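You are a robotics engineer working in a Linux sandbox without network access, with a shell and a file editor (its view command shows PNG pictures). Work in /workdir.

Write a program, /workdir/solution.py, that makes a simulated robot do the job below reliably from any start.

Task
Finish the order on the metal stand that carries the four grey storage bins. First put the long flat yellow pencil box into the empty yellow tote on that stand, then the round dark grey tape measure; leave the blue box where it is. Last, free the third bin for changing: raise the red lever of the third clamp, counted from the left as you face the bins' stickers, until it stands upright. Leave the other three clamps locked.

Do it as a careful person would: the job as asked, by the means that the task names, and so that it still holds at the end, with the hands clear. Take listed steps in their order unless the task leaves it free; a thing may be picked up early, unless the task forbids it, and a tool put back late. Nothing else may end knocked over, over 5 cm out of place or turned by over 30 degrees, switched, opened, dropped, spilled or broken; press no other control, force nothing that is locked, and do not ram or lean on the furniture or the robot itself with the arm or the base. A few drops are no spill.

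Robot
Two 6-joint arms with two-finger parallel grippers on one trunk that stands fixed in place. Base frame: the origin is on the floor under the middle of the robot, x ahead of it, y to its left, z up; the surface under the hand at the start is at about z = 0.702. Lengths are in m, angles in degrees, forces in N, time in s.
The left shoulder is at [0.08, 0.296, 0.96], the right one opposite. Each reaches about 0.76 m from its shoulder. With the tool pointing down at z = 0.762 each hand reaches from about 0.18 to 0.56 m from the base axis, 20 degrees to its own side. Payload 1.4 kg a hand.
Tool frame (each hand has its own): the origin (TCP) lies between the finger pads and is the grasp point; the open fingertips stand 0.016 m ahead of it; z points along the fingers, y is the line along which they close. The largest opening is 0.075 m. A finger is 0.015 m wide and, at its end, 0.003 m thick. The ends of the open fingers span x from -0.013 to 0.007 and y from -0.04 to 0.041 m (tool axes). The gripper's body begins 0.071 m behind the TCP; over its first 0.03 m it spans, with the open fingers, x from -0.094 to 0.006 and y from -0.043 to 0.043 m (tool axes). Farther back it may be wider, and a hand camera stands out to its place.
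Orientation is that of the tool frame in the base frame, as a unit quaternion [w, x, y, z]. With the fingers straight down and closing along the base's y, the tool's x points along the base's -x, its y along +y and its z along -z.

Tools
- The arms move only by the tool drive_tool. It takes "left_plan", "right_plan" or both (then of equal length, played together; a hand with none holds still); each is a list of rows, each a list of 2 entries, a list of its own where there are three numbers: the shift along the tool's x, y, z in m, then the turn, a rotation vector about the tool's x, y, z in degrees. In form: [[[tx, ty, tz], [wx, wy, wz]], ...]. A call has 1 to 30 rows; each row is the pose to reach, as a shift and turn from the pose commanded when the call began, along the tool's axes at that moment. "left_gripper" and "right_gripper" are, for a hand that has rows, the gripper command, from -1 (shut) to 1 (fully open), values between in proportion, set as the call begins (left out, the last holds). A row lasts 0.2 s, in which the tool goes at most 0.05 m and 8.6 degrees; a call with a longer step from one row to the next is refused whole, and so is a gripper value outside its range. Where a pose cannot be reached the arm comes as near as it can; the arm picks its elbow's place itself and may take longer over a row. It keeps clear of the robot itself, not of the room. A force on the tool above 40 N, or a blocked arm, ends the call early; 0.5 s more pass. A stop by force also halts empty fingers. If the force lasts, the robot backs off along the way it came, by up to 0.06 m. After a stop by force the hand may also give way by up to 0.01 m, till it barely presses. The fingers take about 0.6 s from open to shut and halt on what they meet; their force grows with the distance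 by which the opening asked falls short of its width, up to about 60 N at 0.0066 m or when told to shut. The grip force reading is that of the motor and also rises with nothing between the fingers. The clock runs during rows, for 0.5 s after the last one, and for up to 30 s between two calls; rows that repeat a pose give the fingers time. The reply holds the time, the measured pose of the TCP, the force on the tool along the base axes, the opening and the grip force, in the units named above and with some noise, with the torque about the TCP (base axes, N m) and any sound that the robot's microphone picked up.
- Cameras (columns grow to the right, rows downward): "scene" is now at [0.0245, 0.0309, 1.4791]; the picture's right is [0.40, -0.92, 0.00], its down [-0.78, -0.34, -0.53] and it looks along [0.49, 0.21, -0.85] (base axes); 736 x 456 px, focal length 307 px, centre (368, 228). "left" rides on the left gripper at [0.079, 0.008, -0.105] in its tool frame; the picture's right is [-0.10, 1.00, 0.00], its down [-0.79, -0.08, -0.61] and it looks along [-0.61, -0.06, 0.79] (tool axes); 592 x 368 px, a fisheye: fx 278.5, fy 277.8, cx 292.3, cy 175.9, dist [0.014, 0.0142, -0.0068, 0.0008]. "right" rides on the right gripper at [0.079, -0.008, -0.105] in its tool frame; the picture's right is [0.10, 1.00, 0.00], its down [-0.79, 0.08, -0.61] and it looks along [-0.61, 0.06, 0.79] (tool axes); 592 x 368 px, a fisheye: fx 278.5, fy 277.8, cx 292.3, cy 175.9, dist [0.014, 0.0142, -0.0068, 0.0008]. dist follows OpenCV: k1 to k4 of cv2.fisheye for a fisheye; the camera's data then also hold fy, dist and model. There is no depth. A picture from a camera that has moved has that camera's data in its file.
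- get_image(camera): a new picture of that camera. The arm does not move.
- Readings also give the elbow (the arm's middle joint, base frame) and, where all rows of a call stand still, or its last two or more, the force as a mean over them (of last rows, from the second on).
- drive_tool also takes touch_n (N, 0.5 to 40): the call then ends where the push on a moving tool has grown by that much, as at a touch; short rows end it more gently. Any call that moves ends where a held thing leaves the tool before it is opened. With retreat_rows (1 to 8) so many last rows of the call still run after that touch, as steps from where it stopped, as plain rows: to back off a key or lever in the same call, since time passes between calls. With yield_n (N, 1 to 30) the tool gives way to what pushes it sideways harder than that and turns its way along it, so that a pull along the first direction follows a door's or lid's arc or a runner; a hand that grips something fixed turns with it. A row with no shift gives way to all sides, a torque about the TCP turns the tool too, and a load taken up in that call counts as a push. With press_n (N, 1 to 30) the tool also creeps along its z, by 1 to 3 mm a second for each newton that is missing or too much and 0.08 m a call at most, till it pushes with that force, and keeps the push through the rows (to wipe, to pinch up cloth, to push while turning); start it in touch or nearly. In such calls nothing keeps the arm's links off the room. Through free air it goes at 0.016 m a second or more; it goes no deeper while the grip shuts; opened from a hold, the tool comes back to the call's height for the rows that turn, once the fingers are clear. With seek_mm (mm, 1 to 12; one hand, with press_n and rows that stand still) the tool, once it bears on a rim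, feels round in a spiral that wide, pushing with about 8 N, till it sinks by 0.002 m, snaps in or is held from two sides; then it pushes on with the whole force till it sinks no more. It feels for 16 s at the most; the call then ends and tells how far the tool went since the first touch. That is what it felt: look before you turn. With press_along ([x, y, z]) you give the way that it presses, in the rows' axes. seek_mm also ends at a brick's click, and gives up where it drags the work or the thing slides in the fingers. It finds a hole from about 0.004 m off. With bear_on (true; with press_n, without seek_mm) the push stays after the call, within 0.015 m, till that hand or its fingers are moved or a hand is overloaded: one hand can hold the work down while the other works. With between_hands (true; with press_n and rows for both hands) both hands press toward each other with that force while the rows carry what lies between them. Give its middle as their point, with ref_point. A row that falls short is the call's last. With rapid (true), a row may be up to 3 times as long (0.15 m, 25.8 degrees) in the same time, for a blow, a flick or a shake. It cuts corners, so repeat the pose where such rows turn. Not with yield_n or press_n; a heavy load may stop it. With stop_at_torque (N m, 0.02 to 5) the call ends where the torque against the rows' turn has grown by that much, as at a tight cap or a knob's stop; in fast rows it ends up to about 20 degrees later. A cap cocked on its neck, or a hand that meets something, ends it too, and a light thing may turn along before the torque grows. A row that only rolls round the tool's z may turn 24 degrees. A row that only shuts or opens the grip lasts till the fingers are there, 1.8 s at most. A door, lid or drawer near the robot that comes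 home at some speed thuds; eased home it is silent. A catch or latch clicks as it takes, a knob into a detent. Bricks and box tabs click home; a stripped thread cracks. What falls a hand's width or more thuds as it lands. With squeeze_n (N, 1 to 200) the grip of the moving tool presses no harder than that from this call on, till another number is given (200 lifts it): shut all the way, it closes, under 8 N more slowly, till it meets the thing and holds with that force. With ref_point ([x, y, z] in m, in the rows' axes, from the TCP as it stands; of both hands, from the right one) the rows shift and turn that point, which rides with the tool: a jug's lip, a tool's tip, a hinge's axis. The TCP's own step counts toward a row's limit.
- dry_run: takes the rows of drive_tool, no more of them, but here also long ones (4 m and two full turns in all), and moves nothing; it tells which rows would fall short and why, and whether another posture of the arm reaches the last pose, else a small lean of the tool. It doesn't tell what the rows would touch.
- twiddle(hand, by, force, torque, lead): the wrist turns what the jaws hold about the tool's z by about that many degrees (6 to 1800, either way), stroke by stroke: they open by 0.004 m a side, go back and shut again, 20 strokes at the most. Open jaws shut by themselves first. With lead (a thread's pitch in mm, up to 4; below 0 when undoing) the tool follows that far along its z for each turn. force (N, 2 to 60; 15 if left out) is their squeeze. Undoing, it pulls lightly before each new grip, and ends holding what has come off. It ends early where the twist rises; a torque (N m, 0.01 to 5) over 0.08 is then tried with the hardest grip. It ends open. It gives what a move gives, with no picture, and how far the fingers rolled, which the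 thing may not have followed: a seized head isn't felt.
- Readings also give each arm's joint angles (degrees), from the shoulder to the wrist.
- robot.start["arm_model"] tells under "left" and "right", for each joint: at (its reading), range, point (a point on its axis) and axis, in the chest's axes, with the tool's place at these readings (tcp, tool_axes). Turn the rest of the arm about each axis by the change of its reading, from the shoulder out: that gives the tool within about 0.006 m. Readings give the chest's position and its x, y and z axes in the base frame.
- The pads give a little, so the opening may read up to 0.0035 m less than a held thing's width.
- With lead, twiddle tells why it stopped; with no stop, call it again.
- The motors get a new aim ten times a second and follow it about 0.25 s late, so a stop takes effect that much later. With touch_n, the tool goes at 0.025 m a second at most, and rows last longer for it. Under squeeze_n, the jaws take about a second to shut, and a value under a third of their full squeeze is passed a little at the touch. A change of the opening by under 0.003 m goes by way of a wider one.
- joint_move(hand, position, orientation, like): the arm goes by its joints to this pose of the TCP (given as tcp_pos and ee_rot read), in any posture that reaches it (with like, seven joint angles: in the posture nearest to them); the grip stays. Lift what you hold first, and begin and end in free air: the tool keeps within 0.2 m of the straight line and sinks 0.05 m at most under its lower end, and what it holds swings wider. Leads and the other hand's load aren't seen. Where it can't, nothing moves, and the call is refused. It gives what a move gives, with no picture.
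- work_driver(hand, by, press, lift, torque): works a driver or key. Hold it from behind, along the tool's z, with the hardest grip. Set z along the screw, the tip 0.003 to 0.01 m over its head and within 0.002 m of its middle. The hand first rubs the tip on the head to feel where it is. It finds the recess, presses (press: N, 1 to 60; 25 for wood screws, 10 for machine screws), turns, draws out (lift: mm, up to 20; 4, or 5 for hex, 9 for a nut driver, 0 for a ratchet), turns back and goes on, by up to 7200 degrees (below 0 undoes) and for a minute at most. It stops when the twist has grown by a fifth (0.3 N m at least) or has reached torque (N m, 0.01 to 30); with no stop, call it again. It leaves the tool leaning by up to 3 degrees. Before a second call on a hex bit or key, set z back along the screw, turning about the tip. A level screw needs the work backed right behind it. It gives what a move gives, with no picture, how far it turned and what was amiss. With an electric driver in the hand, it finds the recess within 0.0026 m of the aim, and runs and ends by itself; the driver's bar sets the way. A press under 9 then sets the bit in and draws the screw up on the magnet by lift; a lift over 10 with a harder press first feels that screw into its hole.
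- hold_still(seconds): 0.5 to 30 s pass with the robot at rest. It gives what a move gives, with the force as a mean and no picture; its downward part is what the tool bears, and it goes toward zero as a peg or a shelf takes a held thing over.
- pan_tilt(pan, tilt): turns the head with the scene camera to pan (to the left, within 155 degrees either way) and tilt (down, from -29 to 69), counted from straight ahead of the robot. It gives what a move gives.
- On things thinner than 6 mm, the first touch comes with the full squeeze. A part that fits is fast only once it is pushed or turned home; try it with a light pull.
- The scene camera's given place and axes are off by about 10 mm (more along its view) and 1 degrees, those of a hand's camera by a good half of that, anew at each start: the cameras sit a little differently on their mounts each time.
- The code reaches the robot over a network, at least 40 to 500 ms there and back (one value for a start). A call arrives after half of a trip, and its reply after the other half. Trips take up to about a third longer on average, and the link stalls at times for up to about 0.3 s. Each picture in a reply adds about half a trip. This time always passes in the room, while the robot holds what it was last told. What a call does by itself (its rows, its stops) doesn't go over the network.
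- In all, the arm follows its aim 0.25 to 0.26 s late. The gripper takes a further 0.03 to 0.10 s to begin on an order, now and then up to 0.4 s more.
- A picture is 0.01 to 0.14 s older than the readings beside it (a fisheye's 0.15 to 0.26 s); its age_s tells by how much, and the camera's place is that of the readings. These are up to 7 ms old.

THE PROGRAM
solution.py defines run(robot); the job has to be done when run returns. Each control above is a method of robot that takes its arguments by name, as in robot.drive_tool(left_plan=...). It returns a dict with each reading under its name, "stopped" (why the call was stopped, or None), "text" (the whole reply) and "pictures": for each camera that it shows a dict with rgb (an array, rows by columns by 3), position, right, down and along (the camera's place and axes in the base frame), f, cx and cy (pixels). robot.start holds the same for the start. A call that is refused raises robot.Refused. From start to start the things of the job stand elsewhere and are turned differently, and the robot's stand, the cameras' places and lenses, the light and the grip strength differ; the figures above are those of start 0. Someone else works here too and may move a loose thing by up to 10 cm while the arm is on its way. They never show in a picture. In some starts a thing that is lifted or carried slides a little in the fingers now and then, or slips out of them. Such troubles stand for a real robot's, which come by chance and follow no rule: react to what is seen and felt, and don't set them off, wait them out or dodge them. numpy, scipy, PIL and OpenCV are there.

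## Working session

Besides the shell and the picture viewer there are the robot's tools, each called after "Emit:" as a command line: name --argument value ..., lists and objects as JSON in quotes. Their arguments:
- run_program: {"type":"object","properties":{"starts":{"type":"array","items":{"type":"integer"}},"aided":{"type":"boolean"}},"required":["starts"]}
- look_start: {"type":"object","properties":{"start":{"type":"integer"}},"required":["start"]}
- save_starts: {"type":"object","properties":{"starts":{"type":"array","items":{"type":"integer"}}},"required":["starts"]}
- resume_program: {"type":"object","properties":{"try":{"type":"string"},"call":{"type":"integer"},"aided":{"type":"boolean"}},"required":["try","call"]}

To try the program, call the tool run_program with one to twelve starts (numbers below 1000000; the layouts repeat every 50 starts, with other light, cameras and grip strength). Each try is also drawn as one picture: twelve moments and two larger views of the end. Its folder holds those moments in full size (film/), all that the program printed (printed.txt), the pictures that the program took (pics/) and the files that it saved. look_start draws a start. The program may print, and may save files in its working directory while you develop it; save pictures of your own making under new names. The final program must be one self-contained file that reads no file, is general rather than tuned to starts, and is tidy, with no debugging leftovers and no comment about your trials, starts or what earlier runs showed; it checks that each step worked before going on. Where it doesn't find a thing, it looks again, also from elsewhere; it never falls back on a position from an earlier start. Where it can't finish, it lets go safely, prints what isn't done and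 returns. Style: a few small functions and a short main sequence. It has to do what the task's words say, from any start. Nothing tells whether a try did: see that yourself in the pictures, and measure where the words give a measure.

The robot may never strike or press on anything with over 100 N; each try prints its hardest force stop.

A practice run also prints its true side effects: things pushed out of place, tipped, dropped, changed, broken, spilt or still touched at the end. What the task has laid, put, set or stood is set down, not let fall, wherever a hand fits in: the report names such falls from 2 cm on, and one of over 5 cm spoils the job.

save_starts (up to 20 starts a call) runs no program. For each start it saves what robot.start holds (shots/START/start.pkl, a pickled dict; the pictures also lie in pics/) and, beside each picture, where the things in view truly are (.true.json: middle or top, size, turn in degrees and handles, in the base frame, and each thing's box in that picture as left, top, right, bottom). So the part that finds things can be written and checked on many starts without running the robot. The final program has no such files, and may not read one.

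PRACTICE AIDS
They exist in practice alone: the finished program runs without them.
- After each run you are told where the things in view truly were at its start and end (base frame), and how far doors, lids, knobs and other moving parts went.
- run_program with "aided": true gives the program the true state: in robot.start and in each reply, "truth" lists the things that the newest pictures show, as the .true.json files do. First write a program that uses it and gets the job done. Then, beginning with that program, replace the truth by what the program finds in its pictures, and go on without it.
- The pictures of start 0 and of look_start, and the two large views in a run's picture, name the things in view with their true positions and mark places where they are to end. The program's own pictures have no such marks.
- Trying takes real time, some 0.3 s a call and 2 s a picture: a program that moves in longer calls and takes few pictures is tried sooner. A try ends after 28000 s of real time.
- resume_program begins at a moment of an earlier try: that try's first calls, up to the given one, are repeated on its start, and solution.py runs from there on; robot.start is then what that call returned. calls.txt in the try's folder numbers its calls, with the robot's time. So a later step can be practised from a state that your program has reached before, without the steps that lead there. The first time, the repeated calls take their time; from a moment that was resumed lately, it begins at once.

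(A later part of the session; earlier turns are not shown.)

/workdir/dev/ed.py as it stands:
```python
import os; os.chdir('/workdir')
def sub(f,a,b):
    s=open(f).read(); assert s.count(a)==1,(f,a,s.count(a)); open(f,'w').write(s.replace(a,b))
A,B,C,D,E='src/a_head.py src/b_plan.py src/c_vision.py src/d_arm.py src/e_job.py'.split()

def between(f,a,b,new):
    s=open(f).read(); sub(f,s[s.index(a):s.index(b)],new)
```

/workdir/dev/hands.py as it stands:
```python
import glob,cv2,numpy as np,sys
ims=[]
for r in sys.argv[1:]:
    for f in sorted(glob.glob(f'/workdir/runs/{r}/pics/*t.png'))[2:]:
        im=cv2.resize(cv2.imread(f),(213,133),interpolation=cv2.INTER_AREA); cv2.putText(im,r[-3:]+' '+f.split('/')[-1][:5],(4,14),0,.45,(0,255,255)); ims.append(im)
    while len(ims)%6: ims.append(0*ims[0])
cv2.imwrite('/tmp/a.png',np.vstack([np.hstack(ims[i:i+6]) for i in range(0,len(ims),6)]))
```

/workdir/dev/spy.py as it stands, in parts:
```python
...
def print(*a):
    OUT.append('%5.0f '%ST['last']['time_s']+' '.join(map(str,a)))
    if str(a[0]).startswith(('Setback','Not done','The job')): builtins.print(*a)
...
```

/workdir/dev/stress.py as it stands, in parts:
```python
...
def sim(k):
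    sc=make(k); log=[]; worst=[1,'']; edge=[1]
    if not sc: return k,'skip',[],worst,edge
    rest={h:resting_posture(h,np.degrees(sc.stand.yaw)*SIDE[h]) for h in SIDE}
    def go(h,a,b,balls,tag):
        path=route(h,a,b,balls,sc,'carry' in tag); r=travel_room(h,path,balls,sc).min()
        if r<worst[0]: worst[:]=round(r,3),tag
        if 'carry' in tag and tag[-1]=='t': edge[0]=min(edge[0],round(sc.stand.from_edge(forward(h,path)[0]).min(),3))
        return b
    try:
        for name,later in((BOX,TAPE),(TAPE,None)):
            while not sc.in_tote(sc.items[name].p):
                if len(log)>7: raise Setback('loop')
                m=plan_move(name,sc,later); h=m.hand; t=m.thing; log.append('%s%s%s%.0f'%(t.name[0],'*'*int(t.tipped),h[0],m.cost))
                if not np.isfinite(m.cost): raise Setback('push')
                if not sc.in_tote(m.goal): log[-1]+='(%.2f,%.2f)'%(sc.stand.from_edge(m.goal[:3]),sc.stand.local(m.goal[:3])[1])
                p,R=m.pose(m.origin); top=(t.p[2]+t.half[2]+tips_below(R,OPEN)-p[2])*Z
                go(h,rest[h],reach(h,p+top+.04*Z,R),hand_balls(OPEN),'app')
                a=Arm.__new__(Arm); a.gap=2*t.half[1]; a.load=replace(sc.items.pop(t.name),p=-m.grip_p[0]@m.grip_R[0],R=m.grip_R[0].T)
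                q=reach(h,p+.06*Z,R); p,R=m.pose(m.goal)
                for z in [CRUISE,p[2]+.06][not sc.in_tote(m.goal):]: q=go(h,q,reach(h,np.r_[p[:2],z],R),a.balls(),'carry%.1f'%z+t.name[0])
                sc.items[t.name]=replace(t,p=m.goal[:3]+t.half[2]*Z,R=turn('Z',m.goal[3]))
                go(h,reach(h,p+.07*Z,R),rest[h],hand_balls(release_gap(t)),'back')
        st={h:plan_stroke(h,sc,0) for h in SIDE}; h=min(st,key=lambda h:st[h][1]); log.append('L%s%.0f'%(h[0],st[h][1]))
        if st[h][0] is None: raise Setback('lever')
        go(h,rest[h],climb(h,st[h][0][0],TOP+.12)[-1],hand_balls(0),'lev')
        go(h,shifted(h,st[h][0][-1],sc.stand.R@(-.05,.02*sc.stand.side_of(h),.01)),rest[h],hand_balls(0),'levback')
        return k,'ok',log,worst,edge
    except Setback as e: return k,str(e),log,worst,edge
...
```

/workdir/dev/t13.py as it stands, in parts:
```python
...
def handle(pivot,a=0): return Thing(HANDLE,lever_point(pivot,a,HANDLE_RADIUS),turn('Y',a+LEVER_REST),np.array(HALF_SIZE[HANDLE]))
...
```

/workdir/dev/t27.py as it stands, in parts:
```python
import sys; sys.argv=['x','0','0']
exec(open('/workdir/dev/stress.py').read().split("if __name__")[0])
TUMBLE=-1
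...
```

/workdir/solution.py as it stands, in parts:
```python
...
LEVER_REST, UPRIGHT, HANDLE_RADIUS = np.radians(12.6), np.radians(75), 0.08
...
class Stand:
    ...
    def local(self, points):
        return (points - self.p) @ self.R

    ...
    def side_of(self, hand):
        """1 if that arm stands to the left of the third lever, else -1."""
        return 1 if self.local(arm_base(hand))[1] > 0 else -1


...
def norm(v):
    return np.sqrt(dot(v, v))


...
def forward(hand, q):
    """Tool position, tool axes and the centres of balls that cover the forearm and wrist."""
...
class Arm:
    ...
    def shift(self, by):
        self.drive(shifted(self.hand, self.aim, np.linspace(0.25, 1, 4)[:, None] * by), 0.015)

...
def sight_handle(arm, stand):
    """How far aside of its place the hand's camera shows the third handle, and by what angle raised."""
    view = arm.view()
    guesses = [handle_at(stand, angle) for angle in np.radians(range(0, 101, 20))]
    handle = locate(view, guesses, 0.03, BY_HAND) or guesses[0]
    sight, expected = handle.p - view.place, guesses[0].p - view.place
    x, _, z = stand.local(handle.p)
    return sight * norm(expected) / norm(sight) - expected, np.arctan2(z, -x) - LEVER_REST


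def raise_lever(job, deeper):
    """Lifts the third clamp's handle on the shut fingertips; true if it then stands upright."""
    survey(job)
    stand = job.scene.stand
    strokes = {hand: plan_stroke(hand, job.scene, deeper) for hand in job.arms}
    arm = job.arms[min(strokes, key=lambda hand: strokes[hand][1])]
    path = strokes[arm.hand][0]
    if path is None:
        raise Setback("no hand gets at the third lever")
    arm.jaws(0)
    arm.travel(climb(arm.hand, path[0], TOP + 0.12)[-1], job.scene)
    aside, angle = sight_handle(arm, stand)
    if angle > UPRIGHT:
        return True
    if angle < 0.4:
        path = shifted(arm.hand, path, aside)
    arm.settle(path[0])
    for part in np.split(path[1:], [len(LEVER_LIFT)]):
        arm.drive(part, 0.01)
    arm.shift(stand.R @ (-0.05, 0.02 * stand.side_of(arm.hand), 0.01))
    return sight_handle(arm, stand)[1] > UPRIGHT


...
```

Emit:
resume_program --try "057_start280" --call 149 --aided true

```text
start 280: the program ran to its end; ended at 388 s after 57 calls; force stops 0; side effects: none; picture: runs/065_start280/film.png
truly, at the start (base frame, m): pencil box middle [0.544, -0.195, 0.714], turned 163.0 degrees; spare tote middle [0.609, 0.27, 0.822], turned 161.0 degrees; tape measure middle [0.5, -0.084, 0.735], turned 12.0 degrees; third clamp lever middle [0.69, -0.022, 0.743], turned to -0.0 degrees (shut 0.0, open 100.0); stationery box middle [0.479, -0.32, 0.724], turned -90.0 degrees; fourth clamp lever middle [0.69, -0.506, 0.743], turned to -0.0 degrees (shut 0.0, open 100.0)
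truly, at the end (base frame, m): pencil box middle [0.612, 0.297, 0.718], turned -80.0 degrees; spare tote middle [0.609, 0.27, 0.822], turned 161.0 degrees; tape measure middle [0.553, 0.195, 0.739], turned -109.0 degrees; third clamp lever middle [0.773, -0.022, 0.787], turned to 99.2 degrees (shut 0.0, open 100.0); third clamp plunger middle [0.775, -0.022, 0.73], slid to 0.0217 (shut -0.001, open 0.024); third clamp tip middle [0.822, -0.022, 0.73], slid to -0.0 (shut 0.0, open 0.005); cotton pad box middle [0.985, 0.038, 0.81], turned -88.0 degrees; tissue box middle [0.995, -0.107, 0.807], turned -97.0 degrees; stationery box middle [0.479, -0.32, 0.724], turned -90.0 degrees
truly, parts that move: third clamp lever turns from 0 (shut) to 100 (open) degrees: -0 at the start, -0 to 99.2 on the way, 99.2 at the end; fourth clamp lever turns from 0 (shut) to 100 (open) degrees: -0 at the start, -0 to -0 on the way, -0 at the end; second clamp lever turns from 0 (shut) to 100 (open) degrees: -0 at the start, -0 to -0 on the way, -0 at the end; third clamp plunger slides from -1 (shut) to 24 (open) mm: 0.4 at the start, 0.4 to 21.7 on the way, 21.7 at the end; second clamp plunger slides from -1 (shut) to 24 (open) mm: 0.4 at the start, 0.4 to 0.4 on the way, 0.4 at the end; third clamp tip slides from 0 (shut) to 5 (open) mm: 2 at the start, -0 to 2 on the way, -0 at the end; second clamp tip slides from 0 (shut) to 5 (open) mm: 2 at the start, 2 to 2 on the way, 2 at the end; fourth clamp plunger slides from -1 (shut) to 24 (open) mm: 0.4 at the start, 0.4 to 0.4 on the way, 0.4 at the end
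Setback RESULT True
```

Emit:
resume_program --try "057_start286" --call 166 --aided true

```text
start 286: the program ran to its end; ended at 296 s after 40 calls; force stops 0; side effects: none; picture: runs/066_start286/film.png
truly, at the start (base frame, m): pencil box middle [0.538, -0.145, 0.714], turned 170.0 degrees; spare tote middle [0.56, 0.177, 0.822], turned 81.0 degrees; tape measure middle [0.488, -0.026, 0.735], turned -108.0 degrees; third clamp lever middle [0.69, -0.022, 0.743], turned to -0.0 degrees (shut 0.0, open 100.0); stationery box middle [0.52, -0.274, 0.724], turned -90.0 degrees; second clamp lever middle [0.69, 0.454, 0.743], turned to -0.0 degrees (shut 0.0, open 100.0)
truly, at the end (base frame, m): pencil box middle [0.578, 0.179, 0.718], turned -177.0 degrees; spare tote middle [0.56, 0.177, 0.822], turned 81.0 degrees; tape measure middle [0.468, 0.247, 0.739], turned -58.0 degrees; third clamp lever middle [0.773, -0.022, 0.788], turned to 99.1 degrees (shut 0.0, open 100.0); third clamp plunger middle [0.775, -0.022, 0.73], slid to 0.0217 (shut -0.001, open 0.024); third clamp tip middle [0.822, -0.022, 0.73], slid to -0.0 (shut 0.0, open 0.005); cotton pad box middle [0.985, 0.038, 0.81], turned -88.0 degrees; tissue box middle [0.995, -0.107, 0.807], turned -97.0 degrees; stationery box middle [0.52, -0.274, 0.724], turned -90.0 degrees; storage bin middle [1.151, -0.022, 0.849], turned -90.0 degrees
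truly, parts that move: third clamp lever turns from 0 (shut) to 100 (open) degrees: -0 at the start, -0 to 99.1 on the way, 99.1 at the end; second clamp lever turns from 0 (shut) to 100 (open) degrees: -0 at the start, -0 to -0 on the way, -0 at the end; third clamp plunger slides from -1 (shut) to 24 (open) mm: 0.4 at the start, 0.4 to 21.7 on the way, 21.7 at the end; third clamp tip slides from 0 (shut) to 5 (open) mm: 2 at the start, -0 to 2 on the way, -0 at the end; second clamp plunger slides from -1 (shut) to 24 (open) mm: 0.4 at the start, 0.4 to 0.4 on the way, 0.4 at the end; fourth clamp lever turns from 0 (shut) to 100 (open) degrees: -0 at the start, -0 to -0 on the way, -0 at the end
Setback RESULT False
```

```bash
cd /workdir; grep -E "HANDLE|HEAVE|Setback|force|!" runs/06[56]_*/out.txt | sed 's/runs.//; s/.out.txt//; s/  */ /g' | cut -c1-260
```

```text
065_start280: 370 HANDLE [-1. -2. -3.] -3 true -0.0
065_start280: 380 HEAVE r [ 13. 85. 55. -30. 41. 62.] [-81. 9. 101.] [ 11. 77. 56. -28. 47. 63.] 99.2
065_start280: 385 HEAVE r [ 13. 80. 54. -25. 36. 64.] [ 6. 2. 83.] [ 15. 86. 43. -29. 14. 72.] 99.2
065_start280: 388 HANDLE [12. -6. 50.] 100 true 99.2
065_start280: 388 Setback RESULT True
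066_start286: 280 HANDLE [ 5. 14. 20.] 16 true -0.0
066_start286: 289 HEAVE r [ 14. 84. 52. -26. 39. 62.] [-72. 22. 123.] [ 13. 77. 51. -23. 46. 64.] 99.1
066_start286: 294 HEAVE r [ 14. 80. 49. -20. 34. 65.] [ 11. 17. 102.] [ 17. 87. 36. -23. 13. 73.] 99.1
066_start286: 296 HANDLE [31. -1. 68.] 64 true 99.1
066_start286: 296 Setback RESULT False
```

```bash
cd /workdir && cat > dev/t28.py <<'EOF'
import glob,re,numpy as np
for f in sorted(glob.glob('runs/0[2-6]*/out.txt')):
    L=open(f).read().split('\n'); o=[]
    for a,b in zip(L,L[1:]):
        if 'HANDLE' in b and ' up ' in a:
            up=float(a.split(' up ')[1].strip('*')); sh=a.split('red')[1].split()[0]; w=b.split()
            o.append('%.0f:pos %s ori %.0f (%s)'%(abs(float(w[-1])),w[-3],np.degrees(np.arcsin(up))-12.6,sh))
        elif 'HANDLE' in b: o.append('NONE')
    if o: print(f[5:-8],' | '.join(o))
EOF
python dev/t28.py | tail -40
```

```text
025_start89 0:pos 5 ori -2 (0.95) | 99:pos 94 ori 54 (0.85)
028_start84 0:pos -2 ori -2 (0.96) | 99:pos 102 ori 77 (0.78)
029_start102 0:pos -6 ori -2 (0.96) | 99:pos 103 ori 54 (0.78)
029_start103 0:pos -2 ori -3 (0.96) | 99:pos 101 ori 77 (0.81)
029_start104 0:pos -1 ori -2 (0.96) | 99:pos 109 ori 54 (0.73)
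029_start106 0:pos 11 ori -3 (0.95) | 99:pos 94 ori 57 (0.84)
029_start124 0:pos 8 ori -2 (0.96) | 99:pos 95 ori 56 (0.86)
029_start131 0:pos 7 ori 0 (0.93) | 99:pos 92 ori 54 (0.96)
029_start134 0:pos -2 ori -2 (0.96) | 99:pos 99 ori 59 (0.77)
029_start81 0:pos 8 ori 0 (0.93) | 99:pos 95 ori 54 (0.96)
029_start84 0:pos -3 ori -2 (0.96) | 99:pos 104 ori 77 (0.78)
029_start88 0:pos 13 ori -2 (0.88) | 99:pos 93 ori 56 (0.83)
030_start84 0:pos -2 ori -2 (0.96) | 99:pos 99 ori 59 (0.79)
033_start41 0:pos -0 ori -1 (0.96) | 99:pos 78 ori 40 (0.77)
033_start46 0:pos 5 ori -0 (0.96) | 99:pos 98 ori 56 (0.92)
037_start102 0:pos -3 ori -1 (0.96) | 99:pos 102 ori 54 (0.79)
037_start41 0:pos -1 ori -1 (0.96) | 99:pos 93 ori 59 (0.78)
037_start46 0:pos 5 ori -0 (0.96) | 99:pos 97 ori 56 (0.94)
038_start41 0:pos -1 ori -1 (0.96) | 99:pos 94 ori 59 (0.79)
039_start144 0:pos -1 ori 1 (0.96) | 99:pos 109 ori 54 (0.65)
039_start44 0:pos -2 ori 1 (0.96) | 99:pos 109 ori 54 (0.67)
039_start94 0:pos -1 ori 1 (0.96) | 99:pos 109 ori 54 (0.66)
045_start233 0:pos 7 ori -1 (0.95) | 0:pos 7 ori 0 (0.92)
046_start238 0:pos 7 ori -2 (0.92)
047_start233 0:pos 7 ori -0 (0.87) | 0:pos -1 ori -1 (0.73) | 0:pos 5 ori -1 (0.96) | 0:pos 7 ori -3 (0.95) | 0:pos 20 ori 20 (0.56) | 99:pos 60 ori 42 (0.76)
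048_start238 0:pos 11 ori -1 (0.83) | 0:pos 13 ori -2 (0.96) | 0:pos 11 ori -3 (0.96) | 0:pos 11 ori -3 (0.96) | 0:pos 23 ori 20 (0.47) | 99:pos 88 ori 56 (0.96)
052_start238 0:pos 7 ori -2 (0.87)
053_start233 0:pos 8 ori -1 (0.95) | 99:pos 96 ori 56 (0.95)
055_start238 0:pos 7 ori -2 (0.87) | 99:pos 85 ori 56 (0.93)
056_start202 0:pos -2 ori -2 (0.96) | 99:pos 89 ori 61 (0.81)
056_start204 0:pos 0 ori 1 (0.91) | 99:pos 100 ori 54 (0.96)
056_start233 0:pos -1 ori -3 (0.96) | 99:pos 106 ori 54 (0.69)
056_start235 0:pos 17 ori -5 (0.81) | 0:pos 13 ori -5 (0.81)
056_start241 0:pos 2 ori -0 (0.96) | 99:pos 107 ori 54 (0.73)
056_start244 0:pos -10 ori -0 (0.96) | 99:pos 109 ori 54 (0.92)
056_start246 0:pos 4 ori -2 (0.96) | 99:pos 94 ori 56 (0.90)
063_start280 0:pos -3 ori -2 (0.96)
064_start280 0:pos -4 ori -2 (0.96) | 0:pos -1 ori -1 (0.95) | 0:pos 1 ori -0 (0.90)
065_start280 0:pos -3 ori -2 (0.96) | 99:pos 100 ori 54 (0.82)
066_start286 0:pos 16 ori -5 (0.95) | 99:pos 64 ori 61 (0.81)
```

```bash
cd /workdir && cat > /tmp/e.py <<'EOF'
exec(open('/workdir/dev/ed.py').read())
sub(E,'''    x, _, z = stand.local(handle.p)
    return sight * norm(expected) / norm(sight) - expected, np.arctan2(z, -x) - LEVER_REST''','''    x, _, z = handle.R[:, 0] @ stand.R
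    return sight * norm(expected) / norm(sight) - expected, np.arctan2(-z, x) - LEVER_REST''')
sub(E,'arm.shift(stand.R @ (-0.05, 0.02 * stand.side_of(arm.hand), 0.01))','arm.shift(-0.06 * arm.R[:, 2])')
sub('dev/stress.py',"sc.stand.R@(-.05,.02*sc.stand.side_of(h),.01)","-.06*forward(h,st[h][0][-1])[1][:,2]")
EOF
python /tmp/e.py; cat src/[a-e]_*.py > solution.py; awk 'length>112{print FILENAME": "FNR}' solution.py; cp solution.py dev/solution_067.py; sed -n '/^def sight_handle/,$p' solution.py
```

```text
def sight_handle(arm, stand):
    """How far aside of its place the hand's camera shows the third handle, and by what angle raised."""
    view = arm.view()
    guesses = [handle_at(stand, angle) for angle in np.radians(range(0, 101, 20))]
    handle = locate(view, guesses, 0.03, BY_HAND) or guesses[0]
    sight, expected = handle.p - view.place, guesses[0].p - view.place
    x, _, z = handle.R[:, 0] @ stand.R
    return sight * norm(expected) / norm(sight) - expected, np.arctan2(-z, x) - LEVER_REST


def raise_lever(job, deeper):
    """Lifts the third clamp's handle on the shut fingertips; true if it then stands upright."""
    survey(job)
    stand = job.scene.stand
    strokes = {hand: plan_stroke(hand, job.scene, deeper) for hand in job.arms}
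    arm = job.arms[min(strokes, key=lambda hand: strokes[hand][1])]
    path = strokes[arm.hand][0]
    if path is None:
        raise Setback("no hand gets at the third lever")
    arm.jaws(0)
    arm.travel(climb(arm.hand, path[0], TOP + 0.12)[-1], job.scene)
    aside, angle = sight_handle(arm, stand)
    if angle > UPRIGHT:
        return True
    if angle < 0.4:
        path = shifted(arm.hand, path, aside)
    arm.settle(path[0])
    for part in np.split(path[1:], [len(LEVER_LIFT)]):
        arm.drive(part, 0.01)
    arm.shift(-0.06 * arm.R[:, 2])
    return sight_handle(arm, stand)[1] > UPRIGHT


def run(robot):
    job = Job(robot)
    steps = [("find the stand's clamps", lambda: attempt(get_bearings, job)),
             (f"put the {BOX} into the tote", lambda: attempt(pack, job, BOX, TAPE, tries=20)),
             (f"put the {TAPE} into the tote", lambda: attempt(pack, job, TAPE, tries=20)),
             ("raise the third clamp's lever",
              lambda: any(attempt(raise_lever, job, deeper, tries=2) for deeper in (0, 0.01, -0.008)))]
    while steps and steps[0][1]():
        del steps[0]
    if job.scene.tote:
        attempt(park_arms, job)
    print("Not done: " + "; ".join(what for what, _ in steps) if steps else "The job is done.")
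```

Emit:
run_program --starts '[335,324,344,330,336,338,333,302,310,319]'

```text
start 335: the program ran to its end; ended at 351 s after 237 calls; force stops 0; side effects: none; picture: runs/067_start335/film.png
truly, at the start (base frame, m): pencil box middle [0.599, -0.062, 0.714], turned 179.0 degrees; spare tote middle [0.617, 0.15, 0.822], turned 96.0 degrees; tape measure middle [0.488, -0.138, 0.735], turned 167.0 degrees; third clamp lever middle [0.69, -0.022, 0.743], turned to -0.0 degrees (shut 0.0, open 100.0); stationery box middle [0.52, -0.267, 0.724], turned -90.0 degrees; fourth clamp lever middle [0.69, -0.506, 0.743], turned to -0.0 degrees (shut 0.0, open 100.0); second clamp lever middle [0.69, 0.454, 0.743], turned to -0.0 degrees (shut 0.0, open 100.0)
truly, at the end (base frame, m): pencil box middle [0.632, 0.17, 0.718], turned 169.0 degrees; spare tote middle [0.617, 0.15, 0.822], turned 96.0 degrees; tape measure middle [0.6, 0.1, 0.739], turned 140.0 degrees; third clamp lever middle [0.773, -0.022, 0.787], turned to 99.2 degrees (shut 0.0, open 100.0)
truly, parts that move: third clamp lever turns from 0 (shut) to 100 (open) degrees: -0 at the start, -0 to 99.2 on the way, 99.2 at the end; fourth clamp lever turns from 0 (shut) to 100 (open) degrees: -0 at the start, -0 to -0 on the way, -0 at the end; second clamp lever turns from 0 (shut) to 100 (open) degrees: -0 at the start, -0 to -0 on the way, -0 at the end; third clamp plunger slides from -1 (shut) to 24 (open) mm: 0.4 at the start, 0.4 to 21.7 on the way, 21.7 at the end; third clamp tip slides from 0 (shut) to 5 (open) mm: 2 at the start, -0 to 2 on the way, -0 at the end; fourth clamp plunger slides from -1 (shut) to 24 (open) mm: 0.4 at the start, 0.4 to 0.4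 on the way, 0.4 at the end; fourth clamp tip slides from 0 (shut) to 5 (open) mm: 2 at the start, 2 to 2 on the way, 2 at the end; second clamp plunger slides from -1 (shut) to 24 (open) mm: 0.4 at the start, 0.4 to 0.4 on the way, 0.4 at the end
The job is done.

start 324: the program ran to its end; ended at 205 s after 113 calls; force stops 0; side effects: none; picture: runs/067_start324/film.png
truly, at the start (base frame, m): pencil box middle [0.478, -0.353, 0.714], turned -8.0 degrees; spare tote middle [0.507, 0.064, 0.822], turned -20.0 degrees; tape measure middle [0.54, -0.22, 0.735], turned 152.0 degrees; stationery box middle [0.52, -0.468, 0.724], turned -90.0 degrees; fourth clamp lever middle [0.69, -0.556, 0.743], turned to -0.0 degrees (shut 0.0, open 100.0); second clamp lever middle [0.69, 0.404, 0.743], turned to -0.0 degrees (shut 0.0, open 100.0)
truly, at the end (base frame, m): pencil box middle [0.528, 0.073, 0.718], turned 85.0 degrees; spare tote middle [0.507, 0.064, 0.822], turned -20.0 degrees; third clamp lever middle [0.773, -0.072, 0.788], turned to 99.0 degrees (shut 0.0, open 100.0)
truly, parts that move: fourth clamp lever turns from 0 (shut) to 100 (open) degrees: -0 at the start, -0 to -0 on the way, -0 at the end; second clamp lever turns from 0 (shut) to 100 (open) degrees: -0 at the start, -0 to -0 on the way, -0 at the end; fourth clamp plunger slides from -1 (shut) to 24 (open) mm: 0.4 at the start, 0.4 to 0.4 on the way, 0.4 at the end; fourth clamp tip slides from 0 (shut) to 5 (open) mm: 2 at the start, 2 to 2 on the way, 2 at the end; third clamp lever turns from 0 (shut) to 100 (open) degrees: -0 at the start, -0 to 99 on the way, 99 at the end; third clamp plunger slides from -1 (shut) to 24 (open) mm: 0.4 at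 the start, 0.4 to 21.7 on the way, 21.7 at the end; third clamp tip slides from 0 (shut) to 5 (open) mm: 2 at the start, -0 to 2 on the way, -0 at the end; second clamp plunger slides from -1 (shut) to 24 (open) mm: 0.4 at the start, 0.4 to 0.4 on the way, 0.4 at the end
The job is done.

start 344: the program ran to its end; ended at 323 s after 148 calls; force stops 0; side effects: none; picture: runs/067_start344/film.png
truly, at the start (base frame, m): pencil box middle [0.349, -0.465, 0.714], turned 109.0 degrees; spare tote middle [0.556, -0.099, 0.822], turned -23.0 degrees; tape measure middle [0.3, -0.245, 0.735], turned 76.0 degrees; third clamp lever middle [0.436, -0.468, 0.743], turned to -0.0 degrees (shut 0.0, open 100.0); stationery box middle [0.167, -0.498, 0.724], turned -135.0 degrees; third clamp plunger middle [0.512, -0.544, 0.73], slid to 0.0004 (shut -0.001, open 0.024); third clamp tip middle [0.544, -0.575, 0.73], slid to 0.002 (shut 0.0, open 0.005)
truly, at the end (base frame, m): spare tote middle [0.556, -0.099, 0.822], turned -23.0 degrees; tape measure middle [0.563, -0.173, 0.739], turned -67.0 degrees; third clamp lever middle [0.495, -0.527, 0.788], turned to 99.1 degrees (shut 0.0, open 100.0); fourth clamp lever middle [0.095, -0.81, 0.743], turned to -0.0 degrees (shut 0.0, open 100.0); stationery box middle [0.167, -0.498, 0.724], turned -135.0 degrees
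truly, parts that move: third clamp lever turns from 0 (shut) to 100 (open) degrees: -0 at the start, -0 to 99.1 on the way, 99.1 at the end; third clamp plunger slides from -1 (shut) to 24 (open) mm: 0.4 at the start, 0.4 to 21.7 on the way, 21.7 at the end; third clamp tip slides from 0 (shut) to 5 (open) mm: 2 at the start, -0 to 2 on the way, -0 at the end; fourth clamp lever turns from 0 (shut) to 100 (open) degrees: -0 at the start, -0 to -0 on the way, -0 at the end; fourth clamp plunger slides from -1 (shut) to 24 (open) mm: 0.4 at the start, 0.4 to 0.4 on the way, 0.4 at the end; fourth clamp tip slides from 0 (shut) to 5 (open) mm: 2 at the start, 2 to 2 on the way, 2 at the end
The job is done.

start 330: the program ran to its end; ended at 274 s after 154 calls; force stops 0; side effects: none; picture: runs/067_start330/film.png
truly, at the start (base frame, m): pencil box middle [0.544, -0.195, 0.714], turned 163.0 degrees; spare tote middle [0.609, 0.27, 0.822], turned 161.0 degrees; tape measure middle [0.5, -0.084, 0.735], turned 12.0 degrees; third clamp lever middle [0.69, -0.022, 0.743], turned to -0.0 degrees (shut 0.0, open 100.0); stationery box middle [0.479, -0.32, 0.724], turned -90.0 degrees; fourth clamp lever middle [0.69, -0.506, 0.743], turned to -0.0 degrees (shut 0.0, open 100.0)
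truly, at the end (base frame, m): pencil box middle [0.609, 0.292, 0.718], turned -142.0 degrees; spare tote middle [0.609, 0.27, 0.822], turned 161.0 degrees; tape measure middle [0.605, 0.369, 0.739], turned 70.0 degrees; third clamp lever middle [0.773, -0.022, 0.787], turned to 99.2 degrees (shut 0.0, open 100.0)
truly, parts that move: third clamp lever turns from 0 (shut) to 100 (open) degrees: -0 at the start, -0 to 99.2 on the way, 99.2 at the end; fourth clamp lever turns from 0 (shut) to 100 (open) degrees: -0 at the start, -0 to -0 on the way, -0 at the end; third clamp plunger slides from -1 (shut) to 24 (open) mm: 0.4 at the start, 0.4 to 21.7 on the way, 21.7 at the end; third clamp tip slides from 0 (shut) to 5 (open) mm: 2 at the start, -0 to 2 on the way, -0 at the end; fourth clamp plunger slides from -1 (shut) to 24 (open) mm: 0.4 at the start, 0.4 to 0.4 on the way, 0.4 at the end; fourth clamp tip slides from 0 (shut) to 5 (open) mm: 2 at the start, 2 to 2 on the way, 2 at the end
The job is done.

start 336: the program ran to its end; ended at 240 s after 155 calls; force stops 0; side effects: none; picture: runs/067_start336/film.png
truly, at the start (base frame, m): pencil box middle [0.538, -0.145, 0.714], turned 170.0 degrees; spare tote middle [0.56, 0.177, 0.822], turned 81.0 degrees; tape measure middle [0.488, -0.026, 0.735], turned -108.0 degrees; third clamp lever middle [0.69, -0.022, 0.743], turned to -0.0 degrees (shut 0.0, open 100.0); stationery box middle [0.52, -0.274, 0.724], turned -90.0 degrees; second clamp lever middle [0.69, 0.454, 0.743], turned to -0.0 degrees (shut 0.0, open 100.0); fourth clamp lever middle [0.69, -0.506, 0.743], turned to -0.0 degrees (shut 0.0, open 100.0)
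truly, at the end (base frame, m): pencil box middle [0.573, 0.177, 0.718], turned -177.0 degrees; spare tote middle [0.56, 0.176, 0.822], turned 81.0 degrees; tape measure middle [0.465, 0.249, 0.739], turned -58.0 degrees; third clamp lever middle [0.773, -0.022, 0.787], turned to 99.7 degrees (shut 0.0, open 100.0)
truly, parts that move: third clamp lever turns from 0 (shut) to 100 (open) degrees: -0 at the start, -0 to 99.7 on the way, 99.7 at the end; second clamp lever turns from 0 (shut) to 100 (open) degrees: -0 at the start, -0 to -0 on the way, -0 at the end; fourth clamp lever turns from 0 (shut) to 100 (open) degrees: -0 at the start, -0 to -0 on the way, -0 at the end; third clamp plunger slides from -1 (shut) to 24 (open) mm: 0.4 at the start, 0.4 to 22 on the way, 22 at the end; third clamp tip slides from 0 (shut) to 5 (open) mm: 2 at the start, -0 to 2 on the way, 0 at the end; fourth clamp plunger slides from -1 (shut) to 24 (open) mm: 0.4 at the start, 0.4 to 0.4 on the way, 0.4 at the end; second clamp tip slides from 0 (shut) to 5 (open) mm: 2 at the start, 2 to 2 on the way, 2 at the end; second clamp plunger slides from -1 (shut) to 24 (open) mm: 0.4 at the start, 0.4 to 0.4 on the way, 0.4 at the end
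The job is done.

start 338: the program ran to its end; ended at 301 s after 192 calls; force stops 0; side effects: none; picture: runs/067_start338/film.png
truly, at the start (base frame, m): pencil box middle [0.573, -0.133, 0.714], turned 93.0 degrees; spare tote middle [0.52, 0.254, 0.822], turned -90.0 degrees; tape measure middle [0.529, 0.065, 0.735], turned -63.0 degrees; third clamp lever middle [0.64, -0.072, 0.743], turned to -0.0 degrees (shut 0.0, open 100.0); stationery box middle [0.47, -0.276, 0.724], turned -90.0 degrees; fourth clamp lever middle [0.64, -0.556, 0.743], turned to -0.0 degrees (shut 0.0, open 100.0); third clamp plunger middle [0.747, -0.072, 0.73], slid to 0.0004 (shut -0.001, open 0.024)
truly, at the end (base frame, m): pencil box middle [0.534, 0.235, 0.718], turned 14.0 degrees; spare tote middle [0.52, 0.254, 0.822], turned -90.0 degrees; tape measure middle [0.454, 0.281, 0.739], turned -17.0 degrees; third clamp lever middle [0.723, -0.072, 0.787], turned to 99.3 degrees (shut 0.0, open 100.0)
truly, parts that move: third clamp lever turns from 0 (shut) to 100 (open) degrees: -0 at the start, -0 to 99.3 on the way, 99.3 at the end; fourth clamp lever turns from 0 (shut) to 100 (open) degrees: -0 at the start, -0 to -0 on the way, -0 at the end; third clamp plunger slides from -1 (shut) to 24 (open) mm: 0.4 at the start, 0.4 to 21.8 on the way, 21.8 at the end; third clamp tip slides from 0 (shut) to 5 (open) mm: 2 at the start, -0 to 2 on the way, -0 at the end
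The job is done.

start 333: the program ran to its end; ended at 200 s after 121 calls; force stops 0; side effects: none; picture: runs/067_start333/film.png
truly, at the start (base frame, m): pencil box middle [0.455, -0.167, 0.714], turned -47.0 degrees; spare tote middle [0.488, 0.163, 0.822], turned 96.0 degrees; tape measure middle [0.493, -0.03, 0.735], turned 34.0 degrees; third clamp lever middle [0.64, -0.022, 0.743], turned to -0.0 degrees (shut 0.0, open 100.0); stationery box middle [0.545, -0.32, 0.724], turned -90.0 degrees; fourth clamp lever middle [0.64, -0.506, 0.743], turned to -0.0 degrees (shut 0.0, open 100.0)
truly, at the end (base frame, m): pencil box middle [0.5, 0.18, 0.718], turned -7.0 degrees; spare tote middle [0.489, 0.161, 0.822], turned 96.0 degrees; tape measure middle [0.415, 0.107, 0.739], turned -127.0 degrees; third clamp lever middle [0.723, -0.022, 0.787], turned to 99.2 degrees (shut 0.0, open 100.0)
truly, parts that move: third clamp lever turns from 0 (shut) to 100 (open) degrees: -0 at the start, -0 to 99.2 on the way, 99.2 at the end; fourth clamp lever turns from 0 (shut) to 100 (open) degrees: -0 at the start, -0 to -0 on the way, -0 at the end; second clamp lever turns from 0 (shut) to 100 (open) degrees: -0 at the start, -0 to -0 on the way, -0 at the end; second clamp plunger slides from -1 (shut) to 24 (open) mm: 0.4 at the start, 0.4 to 0.4 on the way, 0.4 at the end; second clamp tip slides from 0 (shut) to 5 (open) mm: 2 at the start, 2 to 2 on the way, 2 at the end; third clamp plunger slides from -1 (shut) to 24 (open) mm: 0.4 at the start, 0.4 to 21.7 on the way, 21.7 at the end; third clamp tip slides from 0 (shut) to 5 (open) mm: 2 at the start, -0 to 2 on the way, -0 at the end; fourth clamp plunger slides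 from -1 (shut) to 24 (open) mm: 0.4 at the start, 0.4 to 0.4 on the way, 0.4 at the end
The job is done.

start 302: the program ran to its end; ended at 451 s after 261 calls; force stops 0; side effects: none; picture: runs/067_start302/film.png
truly, at the start (base frame, m): pencil box middle [0.615, -0.345, 0.714], turned 162.0 degrees; spare tote middle [0.536, 0.115, 0.822], turned 37.0 degrees; tape measure middle [0.495, -0.181, 0.735], turned 75.0 degrees; third clamp lever middle [0.69, -0.122, 0.743], turned to -0.0 degrees (shut 0.0, open 100.0); stationery box middle [0.52, -0.494, 0.724], turned -90.0 degrees; second clamp lever middle [0.69, 0.354, 0.743], turned to -0.0 degrees (shut 0.0, open 100.0); fourth clamp lever middle [0.69, -0.606, 0.743], turned to -0.0 degrees (shut 0.0, open 100.0)
truly, at the end (base frame, m): pencil box middle [0.549, 0.103, 0.718], turned -41.0 degrees; spare tote middle [0.539, 0.116, 0.822], turned 38.0 degrees; tape measure middle [0.565, 0.003, 0.739], turned 123.0 degrees; third clamp lever middle [0.773, -0.122, 0.787], turned to 99.3 degrees (shut 0.0, open 100.0)
truly, parts that move: third clamp lever turns from 0 (shut) to 100 (open) degrees: -0 at the start, -0 to 99.3 on the way, 99.3 at the end; second clamp lever turns from 0 (shut) to 100 (open) degrees: -0 at the start, -0 to -0 on the way, -0 at the end; fourth clamp lever turns from 0 (shut) to 100 (open) degrees: -0 at the start, -0 to -0 on the way, -0 at the end; third clamp tip slides from 0 (shut) to 5 (open) mm: 2 at the start, -0 to 2 on the way, -0 at the end; third clamp plunger slides from -1 (shut) to 24 (open) mm: 0.4 at the start, 0.4 to 21.8 on the way, 21.8 at the end; fourth clamp tip slides from 0 (shut) to 5 (open) mm: 2 at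 the start, 2 to 2 on the way, 2 at the end; fourth clamp plunger slides from -1 (shut) to 24 (open) mm: 0.4 at the start, 0.4 to 0.4 on the way, 0.4 at the end; second clamp tip slides from 0 (shut) to 5 (open) mm: 2 at the start, 2 to 2 on the way, 2 at the end
Setback: the tape measure does not show where it was set down
The job is done.

start 310: the program ran to its end; ended at 367 s after 218 calls; force stops 0; side effects: none; picture: runs/067_start310/film.png
truly, at the start (base frame, m): pencil box middle [0.494, -0.314, 0.714], turned 23.0 degrees; spare tote middle [0.562, 0.13, 0.822], turned -13.0 degrees; tape measure middle [0.447, -0.157, 0.735], turned -14.0 degrees; third clamp lever middle [0.64, -0.072, 0.743], turned to -0.0 degrees (shut 0.0, open 100.0); stationery box middle [0.47, -0.464, 0.724], turned -90.0 degrees; second clamp lever middle [0.64, 0.404, 0.743], turned to -0.0 degrees (shut 0.0, open 100.0); fourth clamp lever middle [0.64, -0.556, 0.743], turned to -0.0 degrees (shut 0.0, open 100.0)
truly, at the end (base frame, m): pencil box middle [0.567, 0.115, 0.718], turned -86.0 degrees; spare tote middle [0.563, 0.132, 0.822], turned -12.0 degrees; tape measure middle [0.51, 0.042, 0.739], turned 78.0 degrees; third clamp lever middle [0.723, -0.072, 0.787], turned to 99.4 degrees (shut 0.0, open 100.0); stationery box middle [0.47, -0.464, 0.724], turned -90.0 degrees
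truly, parts that move: third clamp lever turns from 0 (shut) to 100 (open) degrees: -0 at the start, -0 to 99.4 on the way, 99.4 at the end; second clamp lever turns from 0 (shut) to 100 (open) degrees: -0 at the start, -0 to -0 on the way, -0 at the end; fourth clamp lever turns from 0 (shut) to 100 (open) degrees: -0 at the start, -0 to -0 on the way, -0 at the end; fourth clamp plunger slides from -1 (shut) to 24 (open) mm: 0.4 at the start, 0.4 to 0.4 on the way, 0.4 at the end; fourth clamp tip slides from 0 (shut) to 5 (open) mm: 2 at the start, 2 to 2 on the way, 2 at the end; third clamp plunger slides from -1 (shut) to 24 (open) mm: 0.4 at the start, 0.4 to 21.9 on the way, 21.9 at the end; third clamp tip slides from 0 (shut) to 5 (open) mm: 2 at the start, -0 to 2 on the way, -0 at the end
The job is done.

start 319: the program ran to its end; ended at 231 s after 159 calls; force stops 0; side effects: none; picture: runs/067_start319/film.png
truly, at the start (base frame, m): pencil box middle [0.461, -0.089, 0.714], turned -122.0 degrees; spare tote middle [0.589, 0.165, 0.822], turned 93.0 degrees; tape measure middle [0.625, -0.027, 0.735], turned 138.0 degrees; third clamp lever middle [0.69, -0.072, 0.743], turned to -0.0 degrees (shut 0.0, open 100.0); stationery box middle [0.52, -0.279, 0.724], turned -90.0 degrees; second clamp lever middle [0.69, 0.404, 0.743], turned to -0.0 degrees (shut 0.0, open 100.0); fourth clamp lever middle [0.69, -0.556, 0.743], turned to -0.0 degrees (shut 0.0, open 100.0)
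truly, at the end (base frame, m): pencil box middle [0.592, 0.176, 0.718], turned 168.0 degrees; spare tote middle [0.589, 0.164, 0.822], turned 94.0 degrees; tape measure middle [0.512, 0.114, 0.739], turned 63.0 degrees; third clamp lever middle [0.773, -0.072, 0.787], turned to 99.2 degrees (shut 0.0, open 100.0)
truly, parts that move: third clamp lever turns from 0 (shut) to 100 (open) degrees: -0 at the start, -0 to 99.2 on the way, 99.2 at the end; second clamp lever turns from 0 (shut) to 100 (open) degrees: -0 at the start, -0 to -0 on the way, -0 at the end; fourth clamp lever turns from 0 (shut) to 100 (open) degrees: -0 at the start, -0 to -0 on the way, -0 at the end; second clamp plunger slides from -1 (shut) to 24 (open) mm: 0.4 at the start, 0.4 to 0.4 on the way, 0.4 at the end; second clamp tip slides from 0 (shut) to 5 (open) mm: 2 at the start, 2 to 2 on the way, 2 at the end; third clamp plunger slides from -1 (shut) to 24 (open) mm: 0.4 at the start, 0.4 to 21.7 on the way, 21.7 at the end; third clamp tip slides from 0 (shut) to 5 (open) mm: 2 at the start, -0 to 2 on the way, -0 at the end
The job is done.
```

```bash
cd /workdir && python dev/hands.py 067_start324 067_start344 067_start302
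```

```text
(no output)
```

View /tmp/a.png

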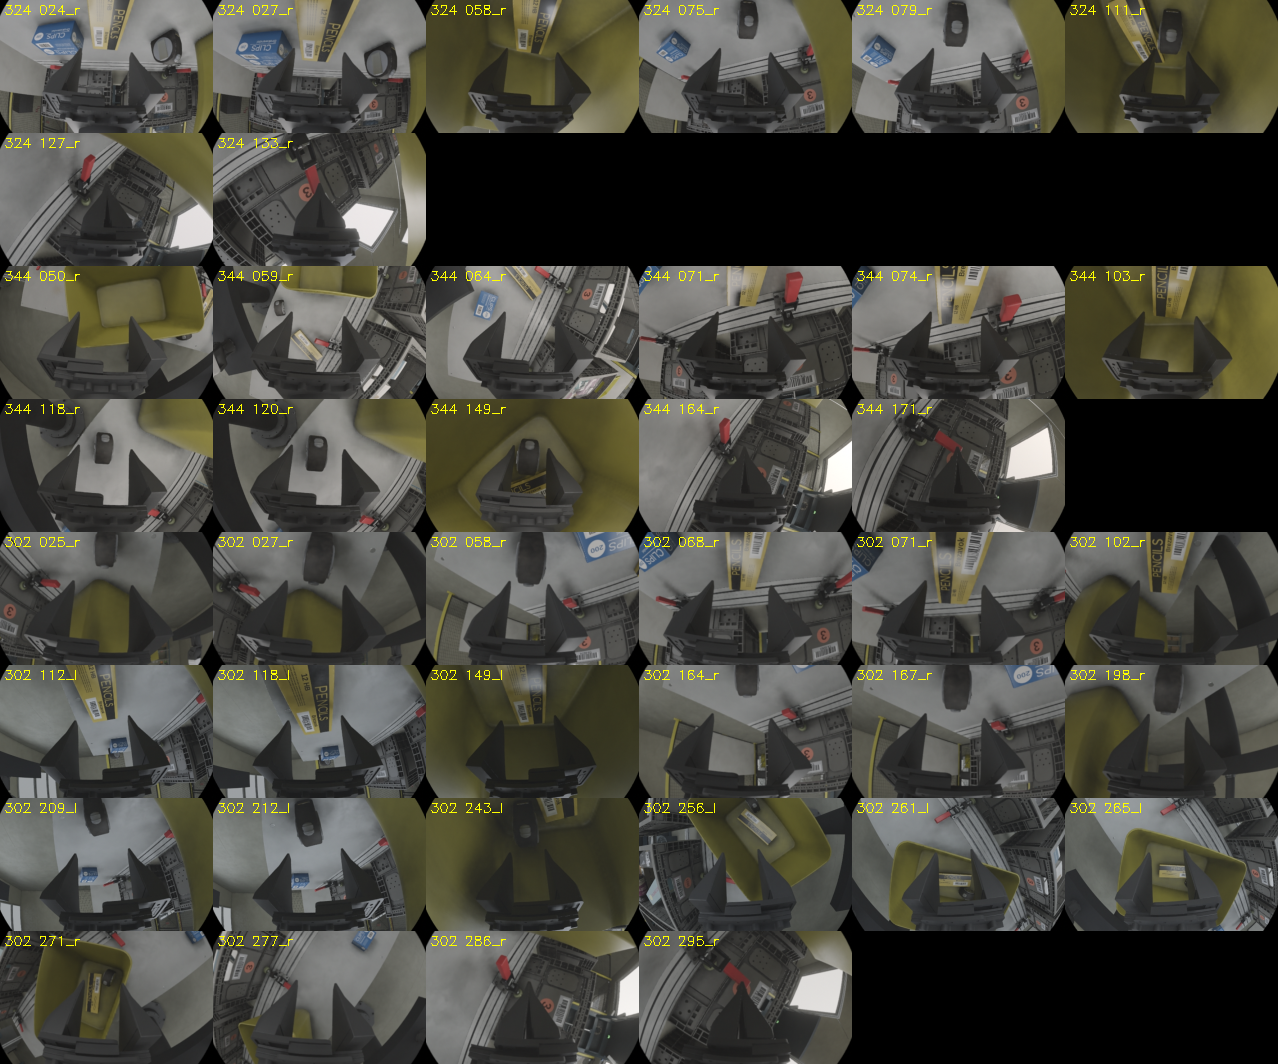

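```bash
cd /workdir && cat src/[a-e]_*.py | diff - solution.py && echo same && wc solution.py
```

```text
same
 1333  7961 61449 solution.py
```

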